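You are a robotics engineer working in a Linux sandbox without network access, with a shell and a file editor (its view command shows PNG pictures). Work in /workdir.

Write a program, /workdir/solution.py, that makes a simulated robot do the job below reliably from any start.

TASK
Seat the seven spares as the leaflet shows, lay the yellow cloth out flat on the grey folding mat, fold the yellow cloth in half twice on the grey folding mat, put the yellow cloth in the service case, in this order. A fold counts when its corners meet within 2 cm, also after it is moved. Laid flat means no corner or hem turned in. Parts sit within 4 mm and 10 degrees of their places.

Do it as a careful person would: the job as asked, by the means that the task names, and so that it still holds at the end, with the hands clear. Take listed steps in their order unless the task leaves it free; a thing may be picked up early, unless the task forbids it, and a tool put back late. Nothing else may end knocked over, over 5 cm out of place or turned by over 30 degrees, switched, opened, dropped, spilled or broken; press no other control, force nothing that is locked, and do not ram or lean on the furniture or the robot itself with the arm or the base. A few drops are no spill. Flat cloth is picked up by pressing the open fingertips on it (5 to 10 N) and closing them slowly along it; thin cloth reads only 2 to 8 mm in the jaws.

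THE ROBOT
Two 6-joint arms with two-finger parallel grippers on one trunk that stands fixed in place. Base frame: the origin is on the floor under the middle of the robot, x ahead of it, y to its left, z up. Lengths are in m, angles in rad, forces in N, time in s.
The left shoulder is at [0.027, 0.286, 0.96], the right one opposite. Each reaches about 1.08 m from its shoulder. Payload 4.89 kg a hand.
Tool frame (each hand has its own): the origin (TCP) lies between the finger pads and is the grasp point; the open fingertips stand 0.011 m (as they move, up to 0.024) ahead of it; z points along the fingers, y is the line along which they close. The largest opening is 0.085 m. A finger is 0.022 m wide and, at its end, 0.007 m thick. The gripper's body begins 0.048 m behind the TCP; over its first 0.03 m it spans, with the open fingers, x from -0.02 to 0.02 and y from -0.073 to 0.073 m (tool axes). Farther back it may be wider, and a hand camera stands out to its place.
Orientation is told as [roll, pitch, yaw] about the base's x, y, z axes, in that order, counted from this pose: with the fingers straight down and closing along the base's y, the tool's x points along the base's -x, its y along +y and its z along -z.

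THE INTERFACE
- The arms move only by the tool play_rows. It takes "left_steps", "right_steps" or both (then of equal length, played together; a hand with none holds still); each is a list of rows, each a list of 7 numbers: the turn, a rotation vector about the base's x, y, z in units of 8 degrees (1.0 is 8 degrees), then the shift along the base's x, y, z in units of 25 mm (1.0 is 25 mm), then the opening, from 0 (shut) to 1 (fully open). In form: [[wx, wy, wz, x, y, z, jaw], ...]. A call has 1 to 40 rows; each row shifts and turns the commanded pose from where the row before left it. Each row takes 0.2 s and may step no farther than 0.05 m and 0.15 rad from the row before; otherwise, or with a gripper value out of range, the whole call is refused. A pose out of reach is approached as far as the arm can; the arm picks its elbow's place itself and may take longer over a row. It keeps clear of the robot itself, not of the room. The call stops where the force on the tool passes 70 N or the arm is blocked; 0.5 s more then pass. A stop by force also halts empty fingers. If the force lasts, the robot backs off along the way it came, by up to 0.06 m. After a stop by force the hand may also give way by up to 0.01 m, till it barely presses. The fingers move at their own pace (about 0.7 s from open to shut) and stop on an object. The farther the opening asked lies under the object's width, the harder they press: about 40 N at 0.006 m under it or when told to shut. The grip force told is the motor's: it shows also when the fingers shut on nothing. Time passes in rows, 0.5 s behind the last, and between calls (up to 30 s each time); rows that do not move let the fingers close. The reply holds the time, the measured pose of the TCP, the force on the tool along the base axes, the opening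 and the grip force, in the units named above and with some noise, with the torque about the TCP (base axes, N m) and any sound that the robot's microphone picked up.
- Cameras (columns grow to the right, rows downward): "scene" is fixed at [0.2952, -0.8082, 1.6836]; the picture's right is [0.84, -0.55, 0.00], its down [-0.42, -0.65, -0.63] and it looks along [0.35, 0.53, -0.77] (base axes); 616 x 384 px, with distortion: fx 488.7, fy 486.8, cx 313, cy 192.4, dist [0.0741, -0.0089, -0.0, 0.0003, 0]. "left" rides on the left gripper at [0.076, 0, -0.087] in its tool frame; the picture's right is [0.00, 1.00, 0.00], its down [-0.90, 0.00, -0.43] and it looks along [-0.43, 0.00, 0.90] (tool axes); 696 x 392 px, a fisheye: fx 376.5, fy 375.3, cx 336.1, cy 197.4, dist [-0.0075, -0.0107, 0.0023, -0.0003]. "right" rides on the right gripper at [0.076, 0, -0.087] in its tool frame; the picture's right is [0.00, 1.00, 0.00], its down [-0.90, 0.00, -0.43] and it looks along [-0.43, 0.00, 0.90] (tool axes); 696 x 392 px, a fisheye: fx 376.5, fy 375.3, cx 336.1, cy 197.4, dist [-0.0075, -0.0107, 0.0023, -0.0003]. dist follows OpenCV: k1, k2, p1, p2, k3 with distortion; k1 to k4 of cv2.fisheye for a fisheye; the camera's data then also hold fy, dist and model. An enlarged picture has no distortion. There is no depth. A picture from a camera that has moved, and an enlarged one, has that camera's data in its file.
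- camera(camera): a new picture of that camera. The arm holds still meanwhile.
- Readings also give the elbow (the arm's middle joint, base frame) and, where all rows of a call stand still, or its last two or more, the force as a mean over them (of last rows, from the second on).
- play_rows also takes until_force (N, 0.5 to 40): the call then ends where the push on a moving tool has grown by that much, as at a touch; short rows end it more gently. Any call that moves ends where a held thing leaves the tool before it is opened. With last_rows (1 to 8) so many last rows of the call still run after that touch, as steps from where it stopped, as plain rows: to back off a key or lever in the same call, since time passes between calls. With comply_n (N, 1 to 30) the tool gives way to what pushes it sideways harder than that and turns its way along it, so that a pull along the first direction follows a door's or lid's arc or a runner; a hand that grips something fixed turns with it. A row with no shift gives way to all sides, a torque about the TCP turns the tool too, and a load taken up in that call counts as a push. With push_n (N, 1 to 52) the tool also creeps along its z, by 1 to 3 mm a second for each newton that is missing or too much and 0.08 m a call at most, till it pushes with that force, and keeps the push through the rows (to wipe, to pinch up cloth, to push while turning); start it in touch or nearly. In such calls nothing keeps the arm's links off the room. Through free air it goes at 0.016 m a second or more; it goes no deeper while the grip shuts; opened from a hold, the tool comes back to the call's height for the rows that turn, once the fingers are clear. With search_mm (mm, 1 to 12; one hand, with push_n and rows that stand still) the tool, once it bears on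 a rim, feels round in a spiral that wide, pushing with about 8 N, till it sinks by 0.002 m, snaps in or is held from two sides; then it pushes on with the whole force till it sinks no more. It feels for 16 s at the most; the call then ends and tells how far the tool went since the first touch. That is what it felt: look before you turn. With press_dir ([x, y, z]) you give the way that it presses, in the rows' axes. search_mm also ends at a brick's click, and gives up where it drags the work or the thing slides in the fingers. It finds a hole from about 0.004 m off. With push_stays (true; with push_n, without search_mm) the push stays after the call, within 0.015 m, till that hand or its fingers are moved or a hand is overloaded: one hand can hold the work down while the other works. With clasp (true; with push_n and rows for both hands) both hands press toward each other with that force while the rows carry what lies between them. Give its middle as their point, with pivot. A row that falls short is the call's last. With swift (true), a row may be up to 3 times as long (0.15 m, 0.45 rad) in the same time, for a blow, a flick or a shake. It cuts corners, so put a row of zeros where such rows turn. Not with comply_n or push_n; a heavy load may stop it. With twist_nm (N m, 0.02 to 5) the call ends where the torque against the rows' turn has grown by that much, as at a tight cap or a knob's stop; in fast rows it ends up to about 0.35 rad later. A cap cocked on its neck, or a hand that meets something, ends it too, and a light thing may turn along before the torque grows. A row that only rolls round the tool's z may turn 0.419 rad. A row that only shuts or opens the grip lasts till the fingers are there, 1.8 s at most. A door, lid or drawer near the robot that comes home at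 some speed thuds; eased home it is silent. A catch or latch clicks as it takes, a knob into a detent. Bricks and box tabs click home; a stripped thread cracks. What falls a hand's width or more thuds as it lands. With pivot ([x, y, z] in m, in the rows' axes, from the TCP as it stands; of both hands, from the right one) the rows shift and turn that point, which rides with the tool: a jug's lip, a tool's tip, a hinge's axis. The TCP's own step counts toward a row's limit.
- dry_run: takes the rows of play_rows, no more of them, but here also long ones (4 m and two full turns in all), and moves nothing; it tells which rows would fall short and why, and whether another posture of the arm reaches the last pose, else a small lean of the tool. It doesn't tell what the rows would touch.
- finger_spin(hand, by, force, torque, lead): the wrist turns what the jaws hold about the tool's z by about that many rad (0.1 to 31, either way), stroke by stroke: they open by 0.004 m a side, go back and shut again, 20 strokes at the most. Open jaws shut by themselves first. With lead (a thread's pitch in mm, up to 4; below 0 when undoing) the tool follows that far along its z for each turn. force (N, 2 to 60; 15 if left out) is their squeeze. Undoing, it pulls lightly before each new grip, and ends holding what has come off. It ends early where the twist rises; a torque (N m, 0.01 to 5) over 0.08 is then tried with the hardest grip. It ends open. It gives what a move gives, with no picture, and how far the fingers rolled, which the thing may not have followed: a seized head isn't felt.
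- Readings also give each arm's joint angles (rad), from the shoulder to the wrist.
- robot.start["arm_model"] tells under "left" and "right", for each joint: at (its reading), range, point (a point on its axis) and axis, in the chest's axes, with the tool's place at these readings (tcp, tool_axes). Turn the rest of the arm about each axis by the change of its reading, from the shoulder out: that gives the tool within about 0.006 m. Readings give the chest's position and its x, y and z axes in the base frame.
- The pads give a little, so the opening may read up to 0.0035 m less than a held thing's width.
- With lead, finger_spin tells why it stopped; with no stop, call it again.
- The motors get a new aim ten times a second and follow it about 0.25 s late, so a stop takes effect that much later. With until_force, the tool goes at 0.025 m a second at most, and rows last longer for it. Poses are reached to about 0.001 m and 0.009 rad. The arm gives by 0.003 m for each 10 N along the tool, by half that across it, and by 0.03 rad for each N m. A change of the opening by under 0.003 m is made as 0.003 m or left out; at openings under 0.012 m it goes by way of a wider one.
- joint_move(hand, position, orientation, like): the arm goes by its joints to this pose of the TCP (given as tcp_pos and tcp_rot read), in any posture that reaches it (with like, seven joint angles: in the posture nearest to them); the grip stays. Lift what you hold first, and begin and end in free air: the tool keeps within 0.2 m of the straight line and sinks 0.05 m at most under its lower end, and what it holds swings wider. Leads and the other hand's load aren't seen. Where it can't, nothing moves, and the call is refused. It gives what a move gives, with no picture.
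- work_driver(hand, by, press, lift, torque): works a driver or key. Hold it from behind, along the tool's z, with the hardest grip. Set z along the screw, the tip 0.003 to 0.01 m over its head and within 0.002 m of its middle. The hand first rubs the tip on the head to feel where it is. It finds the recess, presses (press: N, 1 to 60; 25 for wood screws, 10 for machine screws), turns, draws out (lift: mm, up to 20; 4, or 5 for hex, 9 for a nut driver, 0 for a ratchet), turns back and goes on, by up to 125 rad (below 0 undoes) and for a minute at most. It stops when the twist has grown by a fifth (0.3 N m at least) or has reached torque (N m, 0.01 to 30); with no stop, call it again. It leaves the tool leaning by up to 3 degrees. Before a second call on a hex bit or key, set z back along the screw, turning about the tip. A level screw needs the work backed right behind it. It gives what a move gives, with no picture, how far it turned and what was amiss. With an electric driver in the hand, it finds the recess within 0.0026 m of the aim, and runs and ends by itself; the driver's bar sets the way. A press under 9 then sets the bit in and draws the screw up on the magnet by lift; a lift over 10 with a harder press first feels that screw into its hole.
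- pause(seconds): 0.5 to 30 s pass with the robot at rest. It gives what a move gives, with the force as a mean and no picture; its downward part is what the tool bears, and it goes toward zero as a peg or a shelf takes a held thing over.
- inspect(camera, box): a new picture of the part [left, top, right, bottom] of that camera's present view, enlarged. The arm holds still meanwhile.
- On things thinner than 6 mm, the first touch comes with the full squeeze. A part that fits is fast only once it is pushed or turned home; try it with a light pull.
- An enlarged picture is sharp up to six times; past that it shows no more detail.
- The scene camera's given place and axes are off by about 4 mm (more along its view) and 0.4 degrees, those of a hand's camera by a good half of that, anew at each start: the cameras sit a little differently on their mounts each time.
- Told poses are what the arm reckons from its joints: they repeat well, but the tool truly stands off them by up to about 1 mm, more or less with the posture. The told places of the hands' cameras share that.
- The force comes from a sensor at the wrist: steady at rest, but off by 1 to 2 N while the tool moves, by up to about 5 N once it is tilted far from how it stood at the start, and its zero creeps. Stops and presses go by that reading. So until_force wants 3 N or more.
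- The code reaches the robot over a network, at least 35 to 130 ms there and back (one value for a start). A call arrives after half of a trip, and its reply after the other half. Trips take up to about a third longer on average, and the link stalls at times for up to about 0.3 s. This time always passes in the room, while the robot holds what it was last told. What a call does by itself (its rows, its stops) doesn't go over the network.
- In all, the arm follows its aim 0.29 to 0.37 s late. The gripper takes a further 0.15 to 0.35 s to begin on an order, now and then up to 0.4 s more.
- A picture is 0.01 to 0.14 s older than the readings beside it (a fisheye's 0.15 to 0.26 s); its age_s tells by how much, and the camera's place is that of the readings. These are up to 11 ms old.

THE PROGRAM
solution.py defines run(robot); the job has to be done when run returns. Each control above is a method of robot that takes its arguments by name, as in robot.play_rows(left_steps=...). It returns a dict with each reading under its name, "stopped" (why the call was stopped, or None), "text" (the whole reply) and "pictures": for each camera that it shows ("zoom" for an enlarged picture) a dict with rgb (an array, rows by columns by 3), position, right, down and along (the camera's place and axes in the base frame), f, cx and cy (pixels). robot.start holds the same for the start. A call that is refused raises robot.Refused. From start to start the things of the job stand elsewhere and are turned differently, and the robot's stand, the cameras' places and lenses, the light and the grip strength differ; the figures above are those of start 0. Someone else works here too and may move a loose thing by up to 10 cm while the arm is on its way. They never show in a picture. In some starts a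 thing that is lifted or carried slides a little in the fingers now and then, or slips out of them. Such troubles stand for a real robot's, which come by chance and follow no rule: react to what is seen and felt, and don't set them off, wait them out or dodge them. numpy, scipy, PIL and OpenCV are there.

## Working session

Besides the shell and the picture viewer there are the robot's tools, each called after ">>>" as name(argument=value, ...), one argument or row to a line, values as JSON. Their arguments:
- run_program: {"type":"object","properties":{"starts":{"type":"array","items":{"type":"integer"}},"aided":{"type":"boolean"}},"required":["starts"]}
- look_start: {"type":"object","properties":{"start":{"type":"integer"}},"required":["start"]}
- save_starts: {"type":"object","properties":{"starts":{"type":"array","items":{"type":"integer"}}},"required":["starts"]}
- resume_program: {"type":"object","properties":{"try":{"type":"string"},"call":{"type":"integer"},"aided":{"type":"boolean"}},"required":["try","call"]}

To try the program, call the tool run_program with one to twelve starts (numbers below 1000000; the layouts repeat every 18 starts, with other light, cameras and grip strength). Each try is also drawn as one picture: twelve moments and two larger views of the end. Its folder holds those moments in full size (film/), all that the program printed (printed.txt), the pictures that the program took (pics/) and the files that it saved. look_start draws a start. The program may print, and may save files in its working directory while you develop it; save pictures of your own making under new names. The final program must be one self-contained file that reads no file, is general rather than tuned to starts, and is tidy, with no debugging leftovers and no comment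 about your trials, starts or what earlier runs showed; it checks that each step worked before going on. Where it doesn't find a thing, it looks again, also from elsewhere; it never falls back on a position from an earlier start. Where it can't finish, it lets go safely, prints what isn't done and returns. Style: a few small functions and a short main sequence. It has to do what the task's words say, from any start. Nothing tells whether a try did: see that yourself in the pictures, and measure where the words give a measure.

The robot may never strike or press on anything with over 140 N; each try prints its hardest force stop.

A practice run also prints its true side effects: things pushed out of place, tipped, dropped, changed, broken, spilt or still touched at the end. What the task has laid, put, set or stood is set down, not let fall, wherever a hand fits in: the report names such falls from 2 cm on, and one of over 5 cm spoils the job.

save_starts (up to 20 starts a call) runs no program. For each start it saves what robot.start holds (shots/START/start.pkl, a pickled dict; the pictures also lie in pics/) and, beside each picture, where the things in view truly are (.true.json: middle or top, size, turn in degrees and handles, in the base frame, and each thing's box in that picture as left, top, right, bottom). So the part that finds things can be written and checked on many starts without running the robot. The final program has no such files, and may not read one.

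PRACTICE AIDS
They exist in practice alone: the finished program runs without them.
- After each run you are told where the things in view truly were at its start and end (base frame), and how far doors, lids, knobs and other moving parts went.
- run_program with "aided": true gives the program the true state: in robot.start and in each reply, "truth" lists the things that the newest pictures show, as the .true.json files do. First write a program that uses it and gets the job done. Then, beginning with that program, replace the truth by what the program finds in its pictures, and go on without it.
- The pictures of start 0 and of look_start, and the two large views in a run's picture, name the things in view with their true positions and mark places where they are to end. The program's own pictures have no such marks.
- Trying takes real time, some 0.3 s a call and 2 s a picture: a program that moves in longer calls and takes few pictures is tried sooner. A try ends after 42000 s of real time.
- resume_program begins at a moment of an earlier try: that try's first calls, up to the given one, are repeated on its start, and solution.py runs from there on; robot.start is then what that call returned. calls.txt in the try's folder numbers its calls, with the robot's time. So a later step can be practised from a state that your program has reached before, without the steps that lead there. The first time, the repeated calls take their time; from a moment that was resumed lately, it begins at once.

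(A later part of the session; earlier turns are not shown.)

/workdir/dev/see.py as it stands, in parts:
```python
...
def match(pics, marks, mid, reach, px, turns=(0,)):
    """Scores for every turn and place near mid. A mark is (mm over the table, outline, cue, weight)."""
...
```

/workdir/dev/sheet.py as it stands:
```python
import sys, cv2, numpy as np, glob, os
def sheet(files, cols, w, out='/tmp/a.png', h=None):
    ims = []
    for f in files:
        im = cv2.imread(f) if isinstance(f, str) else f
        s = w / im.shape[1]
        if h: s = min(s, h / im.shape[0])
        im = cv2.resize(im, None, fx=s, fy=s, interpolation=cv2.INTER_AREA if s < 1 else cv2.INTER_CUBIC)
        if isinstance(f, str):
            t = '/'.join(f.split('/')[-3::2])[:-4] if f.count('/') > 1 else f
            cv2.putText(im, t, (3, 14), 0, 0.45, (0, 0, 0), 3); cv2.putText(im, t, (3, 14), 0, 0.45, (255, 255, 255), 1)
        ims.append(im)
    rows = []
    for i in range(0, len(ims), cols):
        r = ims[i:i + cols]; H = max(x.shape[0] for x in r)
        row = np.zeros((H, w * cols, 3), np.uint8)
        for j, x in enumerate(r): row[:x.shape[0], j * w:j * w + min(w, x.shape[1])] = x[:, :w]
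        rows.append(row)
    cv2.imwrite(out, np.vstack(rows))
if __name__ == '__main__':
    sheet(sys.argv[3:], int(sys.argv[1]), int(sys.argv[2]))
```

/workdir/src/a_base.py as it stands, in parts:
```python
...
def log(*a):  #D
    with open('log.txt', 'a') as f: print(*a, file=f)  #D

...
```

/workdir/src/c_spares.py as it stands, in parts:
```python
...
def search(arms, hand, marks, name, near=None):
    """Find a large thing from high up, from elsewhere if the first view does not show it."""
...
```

>>> run_program(
  starts=[0,1,2,3,4,5,8,9,12,13,14,17],
  aided=true,
)

```text
start 0: the program ran to its end; ended at 578 s after 298 calls; force stops 0; side effects: none; picture: runs/072_start0/film.png
truly, at the start (base frame, m): oil bottle middle [0.934, -0.503, 0.782], turned -118.0 degrees; grease pot middle [0.675, -0.454, 0.762], turned -106.0 degrees; filter cartridge middle [0.686, -0.575, 0.764], turned 101.0 degrees; spare relay middle [0.744, -0.593, 0.762], turned -172.0 degrees; shock absorber middle [0.751, -0.52, 0.77], turned -180.0 degrees; suction cup middle [0.637, -0.559, 0.761], turned 163.0 degrees; suction cup middle [0.776, -0.453, 0.761], turned 144.0 degrees; yellow cloth middle [0.683, 0.315, 0.757], its own corners [[0.713, 0.378, 0.741], [0.668, 0.319, 0.741], [0.639, 0.185, 0.741], [0.685, 0.328, 0.776]], 21% lying open; grey folding mat top [0.688, -0.007, 0.742], turned -90.0 degrees; case top [0.611, -0.3, 0.744], turned -90.0 degrees
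truly, at the end (base frame, m): oil bottle middle [0.934, -0.503, 0.782], turned -118.0 degrees; grease pot middle [0.675, -0.454, 0.762], turned -106.0 degrees; filter cartridge middle [0.686, -0.575, 0.764], turned 101.0 degrees; spare relay middle [0.744, -0.593, 0.762], turned -172.0 degrees; shock absorber middle [0.751, -0.52, 0.77], turned -180.0 degrees; suction cup middle [0.637, -0.559, 0.761], turned 163.0 degrees; suction cup middle [0.776, -0.453, 0.761], turned 144.0 degrees; yellow cloth middle [0.637, -0.252, 0.757], its own corners [[0.625, -0.368, 0.746], [0.733, -0.16, 0.743], [0.663, -0.337, 0.75], [0.643, -0.273, 0.749]], 31% lying open; grey folding mat top [0.688, -0.007, 0.742], turned -90.0 degrees; case top [0.611, -0.3, 0.744], turned -90.0 degrees; yellow plug middle [0.662, 0.664, 0.747], turned -90.0 degrees; service case middle [0.67, -0.3, 0.752], turned -90.0 degrees
not done: the cloth could not be folded and stowed

start 1: the program ran to its end; ended at 528 s after 249 calls; force stops 0; side effects: none; picture: runs/072_start1/film.png
truly, at the start (base frame, m): oil bottle middle [0.94, -0.318, 0.782], turned -106.0 degrees; grease pot middle [0.653, -0.298, 0.762], turned 153.0 degrees; filter cartridge middle [0.619, -0.382, 0.764], turned -80.0 degrees; spare relay middle [0.674, -0.489, 0.762], turned -115.0 degrees; shock absorber middle [0.721, -0.434, 0.77], turned 25.0 degrees; suction cup middle [0.855, -0.425, 0.761], turned -136.0 degrees; suction cup middle [0.769, -0.311, 0.761], turned -42.0 degrees; yellow cloth middle [0.759, 0.424, 0.756], its own corners [[0.757, 0.506, 0.741], [0.727, 0.438, 0.742], [0.779, 0.29, 0.743], [0.815, 0.422, 0.741]], 22% lying open; grey folding mat top [0.788,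 0.143, 0.742], turned -90.0 degrees; case top [0.711, -0.15, 0.744], turned -90.0 degrees; service case middle [0.77, -0.15, 0.752], turned -90.0 degrees
truly, at the end (base frame, m): oil bottle middle [0.94, -0.318, 0.782], turned -106.0 degrees; grease pot middle [0.653, -0.298, 0.762], turned 153.0 degrees; filter cartridge middle [0.619, -0.382, 0.764], turned -80.0 degrees; spare relay middle [0.674, -0.489, 0.762], turned -115.0 degrees; shock absorber middle [0.721, -0.434, 0.77], turned 25.0 degrees; suction cup middle [0.855, -0.425, 0.761], turned -136.0 degrees; suction cup middle [0.769, -0.311, 0.761], turned -42.0 degrees; yellow cloth middle [0.789, 0.148, 0.745], its own corners [[0.666, 0.288, 0.744], [0.653, 0.016, 0.743], [0.864, 0.018, 0.778], [0.862, 0.261, 0.744]], 84% lying open; grey folding mat top [0.788, 0.143, 0.742], turned -90.0 degrees; case top [0.711, -0.15, 0.744], turned -90.0 degrees; service case middle [0.77, -0.15, 0.752], turned -90.0 degrees; leaflet middle [1.109, -0.19, 0.873], turned -98.0 degrees
not done: the cloth could not be laid flat

start 2: the program ran to its end; ended at 525 s after 266 calls; force stops 0; side effects: none; picture: runs/072_start2/film.png
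truly, at the start (base frame, m): oil bottle middle [0.721, -0.407, 0.782], turned 119.0 degrees; grease pot middle [0.813, -0.306, 0.762], turned 61.0 degrees; filter cartridge middle [0.666, -0.454, 0.764], turned -89.0 degrees; spare relay middle [0.462, -0.425, 0.762], turned 104.0 degrees; shock absorber middle [0.487, -0.337, 0.77], turned 34.0 degrees; suction cup middle [0.615, -0.368, 0.761], turned 58.0 degrees; suction cup middle [0.552, -0.362, 0.761], turned -19.0 degrees; yellow cloth middle [0.602, 0.429, 0.756], its own corners [[0.614, 0.514, 0.741], [0.58, 0.437, 0.741], [0.576, 0.295, 0.743], [0.517, 0.454, 0.744]], 29% lying open; grey folding mat top [0.638, 0.143, 0.742], turned -90.0 degrees; case top [0.561, -0.15, 0.744], turned -90.0 degrees; service case middle [0.62, -0.15, 0.752], turned -90.0 degrees
truly, at the end (base frame, m): oil bottle middle [0.721, -0.407, 0.782], turned 119.0 degrees; grease pot middle [0.813, -0.306, 0.762], turned 61.0 degrees; filter cartridge middle [0.666, -0.454, 0.764], turned -89.0 degrees; spare relay middle [0.462, -0.425, 0.762], turned 104.0 degrees; shock absorber middle [0.487, -0.337, 0.77], turned 34.0 degrees; suction cup middle [0.615, -0.368, 0.761], turned 58.0 degrees; suction cup middle [0.552, -0.362, 0.761], turned -19.0 degrees; yellow cloth middle [0.559, -0.155, 0.75], its own corners [[0.59, -0.232, 0.746], [0.621, -0.208, 0.747], [0.623, -0.22, 0.745], [0.61, -0.223, 0.759]], 26% lying open; grey folding mat top [0.638, 0.143, 0.742], turned -90.0 degrees; case top [0.561, -0.15, 0.744], turned -90.0 degrees; yellow plug middle [0.612, 0.814, 0.747], turned -90.0 degrees; service case middle [0.62, -0.15, 0.752], turned -90.0 degrees

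start 3: the program ran to its end; ended at 515 s after 246 calls; force stops 0; side effects: none; picture: runs/072_start3/film.png
truly, at the start (base frame, m): oil bottle middle [0.897, -0.367, 0.782], turned -72.0 degrees; grease pot middle [0.801, -0.446, 0.762], turned -34.0 degrees; filter cartridge middle [0.823, -0.366, 0.764], turned 146.0 degrees; spare relay middle [0.675, -0.389, 0.762], turned -39.0 degrees; shock absorber middle [0.879, -0.519, 0.77], turned 53.0 degrees; suction cup middle [0.674, -0.519, 0.761], turned -158.0 degrees; suction cup middle [0.975, -0.364, 0.761], turned 104.0 degrees; yellow cloth middle [0.827, 0.386, 0.758], its own corners [[0.811, 0.461, 0.741], [0.803, 0.382, 0.743], [0.812, 0.254, 0.743], [0.818, 0.41, 0.8]], 20% lying open; grey folding mat top [0.788, 0.093, 0.742], turned -90.0 degrees; case top [0.711, -0.2, 0.744], turned -90.0 degrees; service case middle [0.77, -0.2, 0.752], turned -90.0 degrees
truly, at the end (base frame, m): oil bottle middle [0.897, -0.367, 0.782], turned -72.0 degrees; grease pot middle [0.801, -0.446, 0.762], turned -34.0 degrees; filter cartridge middle [0.823, -0.366, 0.764], turned 146.0 degrees; spare relay middle [0.675, -0.389, 0.762], turned -39.0 degrees; shock absorber middle [0.879, -0.519, 0.77], turned 53.0 degrees; suction cup middle [0.674, -0.519, 0.761], turned -158.0 degrees; suction cup middle [0.975, -0.364, 0.761], turned 104.0 degrees; yellow cloth middle [0.728, -0.194, 0.753], its own corners [[0.78, -0.284, 0.769], [0.761, -0.266, 0.755], [0.81, -0.074, 0.756], [0.72, -0.279, 0.763]], 34% lying open; grey folding mat top [0.788, 0.093, 0.742], turned -90.0 degrees; case top [0.711, -0.2, 0.744], turned -90.0 degrees; yellow plug middle [0.762, 0.764,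 0.747], turned -90.0 degrees; service case middle [0.77, -0.2, 0.752], turned -90.0 degrees
not done: the cloth could not be folded and stowed

start 4: the program ran to its end; ended at 303 s after 151 calls; force stops 0; side effects: none; picture: runs/072_start4/film.png
truly, at the start (base frame, m): oil bottle middle [0.587, -0.482, 0.782], turned -54.0 degrees; grease pot middle [0.892, -0.469, 0.762], turned 78.0 degrees; filter cartridge middle [0.785, -0.481, 0.764], turned -173.0 degrees; spare relay middle [0.793, -0.647, 0.762], turned -53.0 degrees; shock absorber middle [0.735, -0.557, 0.77], turned -1.0 degrees; suction cup middle [0.668, -0.472, 0.761], turned 156.0 degrees; suction cup middle [0.657, -0.666, 0.761], turned 96.0 degrees; yellow cloth middle [0.782, 0.294, 0.756], its own corners [[0.777, 0.376, 0.741], [0.751, 0.291, 0.742], [0.762, 0.162, 0.743], [0.717, 0.314, 0.746]], 24% lying open; grey folding mat top [0.738, -0.007, 0.742], turned -90.0 degrees; case top [0.661, -0.3, 0.744], turned -90.0 degrees; service case middle [0.72, -0.3, 0.752], turned -90.0 degrees
truly, at the end (base frame, m): oil bottle middle [0.587, -0.482, 0.782], turned -54.0 degrees; grease pot middle [0.892, -0.469, 0.762], turned 78.0 degrees; filter cartridge middle [0.785, -0.481, 0.764], turned -173.0 degrees; spare relay middle [0.793, -0.647, 0.762], turned -53.0 degrees; shock absorber middle [0.735, -0.557, 0.77], turned -1.0 degrees; suction cup middle [0.668, -0.472, 0.761], turned 156.0 degrees; suction cup middle [0.657, -0.666, 0.761], turned 96.0 degrees; yellow cloth middle [0.667, 0.016, 0.746], its own corners [[0.725, 0.149, 0.754], [0.723, -0.117, 0.755], [0.731, -0.123, 0.743], [0.732, 0.146, 0.743]], 49% lying open; grey folding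 mat top [0.738, -0.007, 0.742], turned -90.0 degrees; case top [0.661, -0.3, 0.744], turned -90.0 degrees; service case middle [0.72, -0.3, 0.752], turned -90.0 degrees
not done: the cloth could not be folded and stowed

start 5: the program ran to its end; ended at 344 s after 185 calls; force stops 0; side effects: none; picture: runs/072_start5/film.png
truly, at the start (base frame, m): oil bottle middle [0.745, -0.353, 0.782], turned -79.0 degrees; grease pot middle [0.556, -0.467, 0.762], turned -44.0 degrees; filter cartridge middle [0.623, -0.359, 0.764], turned -164.0 degrees; spare relay middle [0.72, -0.419, 0.762], turned -159.0 degrees; shock absorber middle [0.656, -0.448, 0.77], turned -2.0 degrees; suction cup middle [0.812, -0.382, 0.761], turned -62.0 degrees; suction cup middle [0.687, -0.347, 0.761], turned 118.0 degrees; yellow cloth middle [0.692, 0.316, 0.759], its own corners [[0.726, 0.387, 0.741], [0.675, 0.313, 0.742], [0.617, 0.207, 0.743], [0.639, 0.377, 0.745]], 27% lying open; grey folding mat top [0.688, 0.093, 0.742], turned -90.0 degrees; case top [0.611, -0.2, 0.744], turned -90.0 degrees; service case middle [0.67, -0.2, 0.752], turned -90.0 degrees; leaflet middle [0.985, -0.148, 0.873], turned -90.0 degrees
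truly, at the end (base frame, m): oil bottle middle [0.745, -0.353, 0.782], turned -79.0 degrees; grease pot middle [0.556, -0.467, 0.762], turned -44.0 degrees; filter cartridge middle [0.623, -0.359, 0.764], turned -164.0 degrees; spare relay middle [0.72, -0.419, 0.762], turned -159.0 degrees; shock absorber middle [0.656, -0.448, 0.77], turned -2.0 degrees; suction cup middle [0.812, -0.382, 0.761], turned -62.0 degrees; suction cup middle [0.687, -0.347, 0.761], turned 118.0 degrees; yellow cloth middle [0.618, -0.225, 0.752], its own corners [[0.681, -0.291, 0.745], [0.657, -0.291, 0.745], [0.663, -0.296, 0.773], [0.647, -0.291, 0.749]], 25% lying open; grey folding mat top [0.688, 0.093, 0.742], turned -90.0 degrees; case top [0.611, -0.2, 0.744], turned -90.0 degrees; yellow plug middle [0.662, 0.764, 0.747], turned -90.0 degrees; service case middle [0.67, -0.2, 0.752], turned -90.0 degrees
not done: the cloth could not be folded and stowed

start 8: the program ran to its end; ended at 503 s after 240 calls; force stops 0; side effects: none; picture: runs/072_start8/film.png
truly, at the start (base frame, m): oil bottle middle [0.915, -0.437, 0.782], turned -35.0 degrees; grease pot middle [0.866, -0.615, 0.762], turned 156.0 degrees; filter cartridge middle [0.664, -0.47, 0.764], turned -76.0 degrees; spare relay middle [0.787, -0.508, 0.762], turned 1.0 degrees; shock absorber middle [0.716, -0.5, 0.77], turned 161.0 degrees; suction cup middle [0.672, -0.546, 0.761], turned 86.0 degrees; suction cup middle [0.764, -0.58, 0.761], turned 141.0 degrees; yellow cloth middle [0.816, 0.244, 0.756], its own corners [[0.833, 0.31, 0.741], [0.793, 0.242, 0.742], [0.776, 0.12, 0.749], [0.844, 0.247, 0.774]], 20% lying open; grey folding mat top [0.788, -0.007, 0.742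], turned -90.0 degrees; case top [0.711, -0.3, 0.744], turned -90.0 degrees
truly, at the end (base frame, m): oil bottle middle [0.915, -0.437, 0.782], turned -35.0 degrees; grease pot middle [0.866, -0.615, 0.762], turned 156.0 degrees; filter cartridge middle [0.664, -0.47, 0.764], turned -76.0 degrees; spare relay middle [0.787, -0.508, 0.762], turned 1.0 degrees; shock absorber middle [0.716, -0.5, 0.77], turned 161.0 degrees; suction cup middle [0.672, -0.546, 0.761], turned 86.0 degrees; suction cup middle [0.764, -0.58, 0.761], turned 141.0 degrees; yellow cloth middle [0.77, -0.006, 0.744], its own corners [[0.903, 0.127, 0.759], [0.894, -0.13, 0.766], [0.63, -0.143, 0.748], [0.637, 0.134, 0.743]], 98% lying open; grey folding mat top [0.788, -0.007, 0.742], turned -90.0 degrees; case top [0.711, -0.3, 0.744], turned -90.0 degrees; service case middle [0.77, -0.3, 0.752], turned -90.0 degrees; leaflet middle [1.098, -0.283, 0.873], turned -93.0 degrees
not done: the cloth could not be laid flat

start 9: the program ran to its end; ended at 354 s after 178 calls; force stops 0; side effects: none; picture: runs/072_start9/film.png
truly, at the start (base frame, m): oil bottle middle [0.596, -0.418, 0.782], turned -74.0 degrees; grease pot middle [0.727, -0.577, 0.762], turned 83.0 degrees; filter cartridge middle [0.535, -0.46, 0.764], turned -36.0 degrees; spare relay middle [0.771, -0.384, 0.762], turned -3.0 degrees; shock absorber middle [0.689, -0.383, 0.77], turned -36.0 degrees; suction cup middle [0.827, -0.437, 0.761], turned 128.0 degrees; suction cup middle [0.541, -0.405, 0.761], turned -92.0 degrees; yellow cloth middle [0.605, 0.3, 0.759], its own corners [[0.656, 0.361, 0.741], [0.65, 0.301, 0.741], [0.52, 0.244, 0.741], [0.649, 0.259, 0.741]],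 24% lying open; grey folding mat top [0.688, 0.043, 0.742], turned -90.0 degrees; case top [0.611, -0.25, 0.744], turned -90.0 degrees; service case middle [0.67, -0.25, 0.752], turned -90.0 degrees; leaflet middle [0.996, -0.174, 0.873], turned -104.0 degrees
truly, at the end (base frame, m): oil bottle middle [0.596, -0.418, 0.782], turned -74.0 degrees; grease pot middle [0.727, -0.577, 0.762], turned 83.0 degrees; filter cartridge middle [0.535, -0.46, 0.764], turned -36.0 degrees; spare relay middle [0.771, -0.384, 0.762], turned -3.0 degrees; shock absorber middle [0.689, -0.383, 0.77], turned -36.0 degrees; suction cup middle [0.827, -0.437, 0.761], turned 128.0 degrees; suction cup middle [0.541, -0.405, 0.761], turned -92.0 degrees; yellow cloth middle [0.615, -0.233, 0.755], its own corners [[0.654, -0.331, 0.75], [0.667, -0.327, 0.751], [0.665, -0.322, 0.768], [0.665, -0.111, 0.743]], 27% lying open; grey folding mat top [0.688, 0.043, 0.742], turned -90.0 degrees; case top [0.611, -0.25, 0.744], turned -90.0 degrees; yellow plug middle [0.662, 0.714, 0.747], turned -90.0 degrees; service case middle [0.67, -0.25, 0.752], turned -90.0 degrees
not done: the cloth could not be folded and stowed

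start 12: the program ran to its end; ended at 564 s after 264 calls; force stops 0; side effects: none; picture: runs/072_start12/film.png
truly, at the start (base frame, m): oil bottle middle [0.884, -0.511, 0.782], turned -78.0 degrees; grease pot middle [0.577, -0.48, 0.762], turned -122.0 degrees; filter cartridge middle [0.588, -0.416, 0.764], turned -89.0 degrees; spare relay middle [0.734, -0.395, 0.762], turned 105.0 degrees; shock absorber middle [0.796, -0.54, 0.77], turned -61.0 degrees; suction cup middle [0.629, -0.555, 0.761], turned 43.0 degrees; suction cup middle [0.948, -0.373, 0.761], turned 165.0 degrees; yellow cloth middle [0.7, 0.299, 0.758], its own corners [[0.691, 0.383, 0.741], [0.677, 0.3, 0.742], [0.701, 0.168, 0.743], [0.615, 0.303, 0.745]], 29% lying open; grey folding mat top [0.738, 0.043, 0.742], turned -90.0 degrees; case top [0.661, -0.25, 0.744], turned -90.0 degrees; service case middle [0.72, -0.25, 0.752], turned -90.0 degrees
truly, at the end (base frame, m): oil bottle middle [0.884, -0.511, 0.782], turned -78.0 degrees; grease pot middle [0.577, -0.48, 0.762], turned -122.0 degrees; filter cartridge middle [0.588, -0.416, 0.764], turned -89.0 degrees; spare relay middle [0.734, -0.395, 0.762], turned 105.0 degrees; shock absorber middle [0.796, -0.54, 0.77], turned -61.0 degrees; suction cup middle [0.629, -0.555, 0.761], turned 43.0 degrees; suction cup middle [0.948, -0.373, 0.761], turned 165.0 degrees; yellow cloth middle [0.675, 0.029, 0.748], its own corners [[0.692, -0.077, 0.747], [0.753, 0.138, 0.763], [0.724, -0.072, 0.75], [0.724, -0.061, 0.758]], 35% lying open; grey folding mat top [0.738, 0.043, 0.742], turned -90.0 degrees; case top [0.661, -0.25, 0.744], turned -90.0 degrees; service case middle [0.72, -0.25,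 0.752], turned -90.0 degrees
not done: the cloth could not be folded and stowed

start 13: the program ran to its end; ended at 556 s after 283 calls; force stops 0; side effects: none; picture: runs/072_start13/film.png
truly, at the start (base frame, m): oil bottle middle [0.629, -0.302, 0.782], turned 110.0 degrees; grease pot middle [0.757, -0.445, 0.762], turned -88.0 degrees; filter cartridge middle [0.938, -0.156, 0.764], turned -130.0 degrees; spare relay middle [0.847, -0.306, 0.762], turned -53.0 degrees; shock absorber middle [0.693, -0.402, 0.77], turned -120.0 degrees; suction cup middle [0.921, -0.241, 0.761], turned -131.0 degrees; suction cup middle [0.77, -0.298, 0.761], turned 11.0 degrees; yellow cloth middle [0.667, 0.476, 0.757], its own corners [[0.698, 0.539, 0.741], [0.663, 0.471, 0.741], [0.618, 0.352, 0.748], [0.591, 0.523, 0.741]], 27% lying open; grey folding mat top [0.738, 0.193, 0.742], turned -90.0 degrees; case top [0.661, -0.1, 0.744], turned -90.0 degrees; service case middle [0.72, -0.1, 0.752], turned -90.0 degrees
truly, at the end (base frame, m): oil bottle middle [0.629, -0.302, 0.782], turned 110.0 degrees; grease pot middle [0.757, -0.445, 0.762], turned -88.0 degrees; filter cartridge middle [0.938, -0.156, 0.764], turned -130.0 degrees; spare relay middle [0.847, -0.306, 0.762], turned -53.0 degrees; shock absorber middle [0.693, -0.402, 0.77], turned -120.0 degrees; suction cup middle [0.921, -0.241, 0.761], turned -131.0 degrees; suction cup middle [0.77, -0.298, 0.761], turned 11.0 degrees; yellow cloth middle [0.66, -0.098, 0.75], its own corners [[0.713, -0.171, 0.753], [0.68, -0.16, 0.753], [0.716, -0.173, 0.753], [0.723, -0.165, 0.745]], 26% lying open; grey folding mat top [0.738, 0.193, 0.742], turned -90.0 degrees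; case top [0.661, -0.1, 0.744], turned -90.0 degrees; yellow plug middle [0.712, 0.864, 0.747], turned -90.0 degrees; service case middle [0.72, -0.1, 0.752], turned -90.0 degrees

start 14: the program ran to its end; ended at 587 s after 294 calls; force stops 0; side effects: none; picture: runs/072_start14/film.png
truly, at the start (base frame, m): oil bottle middle [0.74, -0.381, 0.782], turned -55.0 degrees; grease pot middle [0.772, -0.297, 0.762], turned 154.0 degrees; filter cartridge middle [0.901, -0.245, 0.764], turned 14.0 degrees; spare relay middle [0.696, -0.284, 0.762], turned 16.0 degrees; shock absorber middle [0.582, -0.279, 0.77], turned -59.0 degrees; suction cup middle [0.528, -0.294, 0.761], turned 20.0 degrees; suction cup middle [0.531, -0.45, 0.761], turned 20.0 degrees; yellow cloth middle [0.675, 0.438, 0.757], its own corners [[0.701, 0.497, 0.741], [0.661, 0.436, 0.742], [0.589, 0.335, 0.743], [0.711, 0.442, 0.769]], 20% lying open; grey folding mat top [0.688, 0.193, 0.742], turned -90.0 degrees; case top [0.611, -0.1, 0.744], turned -90.0 degrees; service case middle [0.67, -0.1, 0.752], turned -90.0 degrees
truly, at the end (base frame, m): oil bottle middle [0.74, -0.381, 0.782], turned -55.0 degrees; grease pot middle [0.772, -0.297, 0.762], turned 154.0 degrees; filter cartridge middle [0.901, -0.245, 0.764], turned 14.0 degrees; spare relay middle [0.696, -0.284, 0.762], turned 16.0 degrees; shock absorber middle [0.582, -0.279, 0.77], turned -59.0 degrees; suction cup middle [0.528, -0.294, 0.761], turned 20.0 degrees; suction cup middle [0.531, -0.45, 0.761], turned 20.0 degrees; yellow cloth middle [0.604, -0.108, 0.754], its own corners [[0.655, -0.184, 0.747], [0.675, -0.171, 0.752], [0.643, -0.171, 0.753], [0.663, -0.172,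 0.745]], 25% lying open; grey folding mat top [0.688, 0.193, 0.742], turned -90.0 degrees; case top [0.611, -0.1, 0.744], turned -90.0 degrees; yellow plug middle [0.662, 0.864, 0.747], turned -90.0 degrees; service case middle [0.67, -0.1, 0.752], turned -90.0 degrees
not done: the cloth could not be folded and stowed

start 17: the program ran to its end; ended at 488 s after 222 calls; force stops 0; side effects: none; picture: runs/072_start17/film.png
truly, at the start (base frame, m): oil bottle middle [0.477, -0.294, 0.782], turned -4.0 degrees; grease pot middle [0.381, -0.353, 0.762], turned -58.0 degrees; filter cartridge middle [0.485, -0.496, 0.764], turned 82.0 degrees; spare relay middle [0.562, -0.474, 0.762], turned 3.0 degrees; shock absorber middle [0.65, -0.379, 0.77], turned -166.0 degrees; suction cup middle [0.568, -0.39, 0.761], turned 111.0 degrees; suction cup middle [0.623, -0.282, 0.761], turned -71.0 degrees; yellow cloth middle [0.442, 0.478, 0.756], its own corners [[0.406, 0.552, 0.741], [0.406, 0.464, 0.743], [0.455, 0.348, 0.741], [0.505, 0.466, 0.747]], 23% lying open; grey folding mat top [0.488, 0.143, 0.742], turned -90.0 degrees; case top [0.411, -0.15, 0.744], turned -90.0 degrees; service case middle [0.47, -0.15, 0.752], turned -90.0 degrees; leaflet middle [0.81, -0.159, 0.873], turned -91.0 degrees
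truly, at the end (base frame, m): oil bottle middle [0.477, -0.294, 0.782], turned -4.0 degrees; grease pot middle [0.381, -0.353, 0.762], turned -58.0 degrees; filter cartridge middle [0.485, -0.496, 0.764], turned 82.0 degrees; spare relay middle [0.562, -0.474, 0.762], turned 3.0 degrees; shock absorber middle [0.65, -0.379, 0.77], turned -166.0 degrees; suction cup middle [0.568, -0.39, 0.761], turned 111.0 degrees; suction cup middle [0.623, -0.282, 0.761], turned -71.0 degrees; yellow cloth middle [0.501, 0.14, 0.744], its own corners [[0.632, 0.004, 0.757], [0.369, 0.01, 0.747], [0.365, 0.269, 0.755], [0.636, 0.276, 0.754]], 100% lying open; grey folding mat top [0.488, 0.143, 0.742], turned -90.0 degrees; case top [0.411, -0.15, 0.744], turned -90.0 degrees; service case middle [0.47, -0.15, 0.752], turned -90.0 degrees; leaflet middle [0.81, -0.159, 0.873], turned -91.0 degrees
not done: the cloth could not be laid flat
```

```bash
cd /workdir; cat > dev/sum.py <<'E'
import sys, glob, re
for r in sorted(glob.glob('runs/%s_start*'%sys.argv[1]), key=lambda r:int(r.split('start')[1])):
    L=open(r+'/log.txt').read().split('\n'); out=[]
    for i,l in enumerate(L):
        if l.startswith('VARIANT'): out.append(l[8:])
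        if l.startswith(('FLAT','FOLD','STOW')):
            g=next((x for x in L[i:i+4] if 'GAPS' in x),'')
            m=re.match(r'\s*GAPS (\[.*?\]) 2d (\[.*?\]) z (\[.*?\]) (.*)',g)
            s=''
            if m:
                a,b=eval(m[1]),eval(m[2]); z=re.sub(r'[ .]+',' ',m[3])
                if l.startswith('FOLD1'): s='gap %s (%s)'%(sorted(a)[:2],sorted(b)[:2])
                elif not l.startswith('FLAT'): s='gap %d (%d)'%(max(a),max(b))
                s+=' z%s %s'%(z,m[4])
            sh=L[i-1].strip()[5:] if 'SHAPE' in L[i-1] else ''
            out.append('    %s %s %s'%(l,s,re.sub(' +',' ',sh)))
        if re.search('behind|not done|LANDED|Traceback|SHORT|STOPPED',l): out.append('      '+l.strip()[:110])
    print(r.split('/')[1], '\n'.join(out))
E
python3 dev/sum.py 072
```

```text
072_start0 classic=1, bite=0.05, thick=0.008
    FLAT 223 433  z[14 0 11 4 ] 0.98 
    FOLD1 None 243 472 gap [17, 65] ([17, 64]) z[0 0 9 2 ] 0.5 
    FOLD2 None 275 541 gap 235 (235) z[18 4 10 2 ] 0.34  [ 34.3 71.5 -40.2 12.5] fill 1.253
      behind 0.00
    STOW None 297 577 gap 234 (234) z[3 0 7 6 ] 0.31 
      not done the cloth could not be folded and stowed
072_start1 span=0.40, step=0.015, bite=0.045
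      not done the cloth could not be laid flat
072_start2 span=0.40, step=0.015, bite=0.045
      LANDED HIGH
    FLAT 199 382  z[ 8 0 12 0 ] 0.99 
    FOLD1 1 214 421 gap [3, 9] ([2, 8]) z[13 3 0 11 ] 0.53  [ 0.1 0.3 -0.1 1.6] fill 1.004
    FOLD2 2 243 483 gap 38 (38) z[ 3 3 0 11 ] 0.27  [-1. 3.3 -1.3 -2.1] fill 0.993
      behind 0.00
    STOW 3 265 524 gap 39 (39) z[ 3 4 2 16 ] 0.26  [-4.2 1.4 3.9 -1.6] fill 0.984
072_start3 span=0.32, step=0.015, bite=0.04, thick=0.0075
    FLAT 179 373  z[ 8 0 10 11 ] 0.97 
    FOLD1 1 194 414 gap [22, 39] ([7, 39]) z[ 9 3 0 21 ] 0.52  [-1.4 -0.6 -0.2 -3.8] fill 0.983
    FOLD2 None 223 477 gap 222 (222) z[14 3 14 10 ] 0.34 
      behind 0.00
    STOW None 245 514 gap 224 (224) z[26 12 13 20 ] 0.34 
      not done the cloth could not be folded and stowed
072_start4 span=0.32, step=0.015, bite=0.04, thick=0.0075
    FLAT 110 201  z[10 9 1 5 ] 0.99 
    FOLD1 1 125 250 gap [13, 14] ([6, 7]) z[16 11 0 3 ] 0.53  [ 1.2 -1.1 -1. 0.3] fill 0.999
    FOLD2 None 150 302 gap 272 (272) z[11 12 0 0 ] 0.49  [ 3.3 -1.2 -15.1 -15.3] fill 0.929
      not done the cloth could not be folded and stowed
072_start5 classic=1, bite=0.05, thick=0.008
    FLAT 110 204  z[ 0 11 0 6 ] 0.99 
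    FOLD1 1 130 243 gap [27, 35] ([27, 31]) z[ 3 5 0 18 ] 0.54  [10.6 -4. 8.5 2.8] fill 1.060
    FOLD2 2 162 306 gap 32 (28) z[ 3 2 26 10 ] 0.26  [ 8.1 -8.3 5.7 -9.2] fill 0.975
      behind 0.00
    STOW None 184 343 gap 34 (34) z[ 2 2 30 6 ] 0.25 
      not done the cloth could not be folded and stowed
072_start8 classic=1, bite=0.05, thick=0.008
      not done the cloth could not be laid flat
072_start9 span=0.40, step=0.015, bite=0.045
    FLAT 111 204  z[8 7 0 2 ] 0.99 
    FOLD1 1 126 254 gap [15, 17] ([11, 14]) z[10 10 0 0 ] 0.51  [ 4.7 9.2 -7.6 1.8] fill 0.997
    FOLD2 2 155 316 gap 21 (21) z[2 2 6 0 ] 0.26  [-0.4 0.4 0.3 -7.9] fill 0.974
      behind 0.11
    STOW None 177 353 gap 220 (220) z[ 7 8 25 0 ] 0.27 
      not done the cloth could not be folded and stowed
072_start12 span=0.32, step=0.015, bite=0.04, thick=0.0075
    FLAT 219 460  z[ 6 16 0 11 ] 1.0 
    FOLD1 1 234 506 gap [9, 22] ([4, 8]) z[21 0 7 15 ] 0.51  [-1.2 1.2 -1.5 -2.1] fill 0.992
    FOLD2 None 263 563 gap 224 (223) z[ 4 20 7 15 ] 0.35 
      not done the cloth could not be folded and stowed
072_start13 span=0.32, step=0.015, bite=0.04, thick=0.0075
    FLAT 216 418  z[0 0 7 6 ] 1.0 
    FOLD1 1 231 460 gap [16, 22] ([11, 21]) z[ 8 1 11 0 ] 0.5  [ 0.1 1.6 -0.4 -2.4] fill 0.994
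    FOLD2 2 260 520 gap 42 (41) z[10 11 9 0 ] 0.26  [-0.8 -2.7 1.8 -5.7] fill 0.974
      behind 0.00
    STOW 3 282 556 gap 44 (43) z[10 10 10 2 ] 0.26  [-1.6 1.4 3.1 -0.2] fill 0.999
072_start14 span=0.40, step=0.015, bite=0.045
      STOPPED 58 stopped in row 2 (left hand): the held thing left the tool; the commanded pose is now the measured 
    FLAT 227 446  z[7 0 0 0 ] 0.98 
    FOLD1 1 242 490 gap [12, 24] ([5, 21]) z[11 0 12 0 ] 0.51  [-6. 5.9 -2.7 1.5] fill 0.978
    FOLD2 None 271 546 gap 28 (27) z[ 9 14 8 0 ] 0.26 
      behind 0.04
    STOW None 293 586 gap 32 (32) z[ 4 9 10 2 ] 0.25  [-21.4 13. 10.7 -2.5] fill 0.962
      not done the cloth could not be folded and stowed
072_start17 classic=1, bite=0.05, thick=0.008
      STOPPED 166 stopped in row 3 (left hand): the held thing left the tool; the commanded pose is now the measured
      SHORT 166 left [ 0.6097  0.184   0.8142 88.1782  0.2865 -0.2865  0.048 ] [0.6089 0.1836 0.8031] [88.1782  0.28
      STOPPED 170 stopped in row 3 (left hand): the held thing left the tool; the commanded pose is now the measured
      STOPPED 205 stopped in row 3 (left hand): the held thing left the tool; the commanded pose is now the measured
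      not done the cloth could not be laid flat
```

```bash
cd /workdir; L=""; for s in 2 3 4 12 13 14; do R=runs/072_start$s; L="$L $(ls $R/sv_*hang_s.jpg $R/sv_*touch_s.jpg $R/sv_*f0_s.jpg $R/sv_*under.jpg $R/sv_*over.jpg $R/sv_*f1_s.jpg 2>/dev/null| sort -t_ -k3 | head -6)"; n=$(ls $R/sv_*over.jpg 2>/dev/null | wc -l); done; echo $L | tr ' ' '\n' | wc -l; python3 dev/sheet.py 6 330 $L
```

```text
35
```

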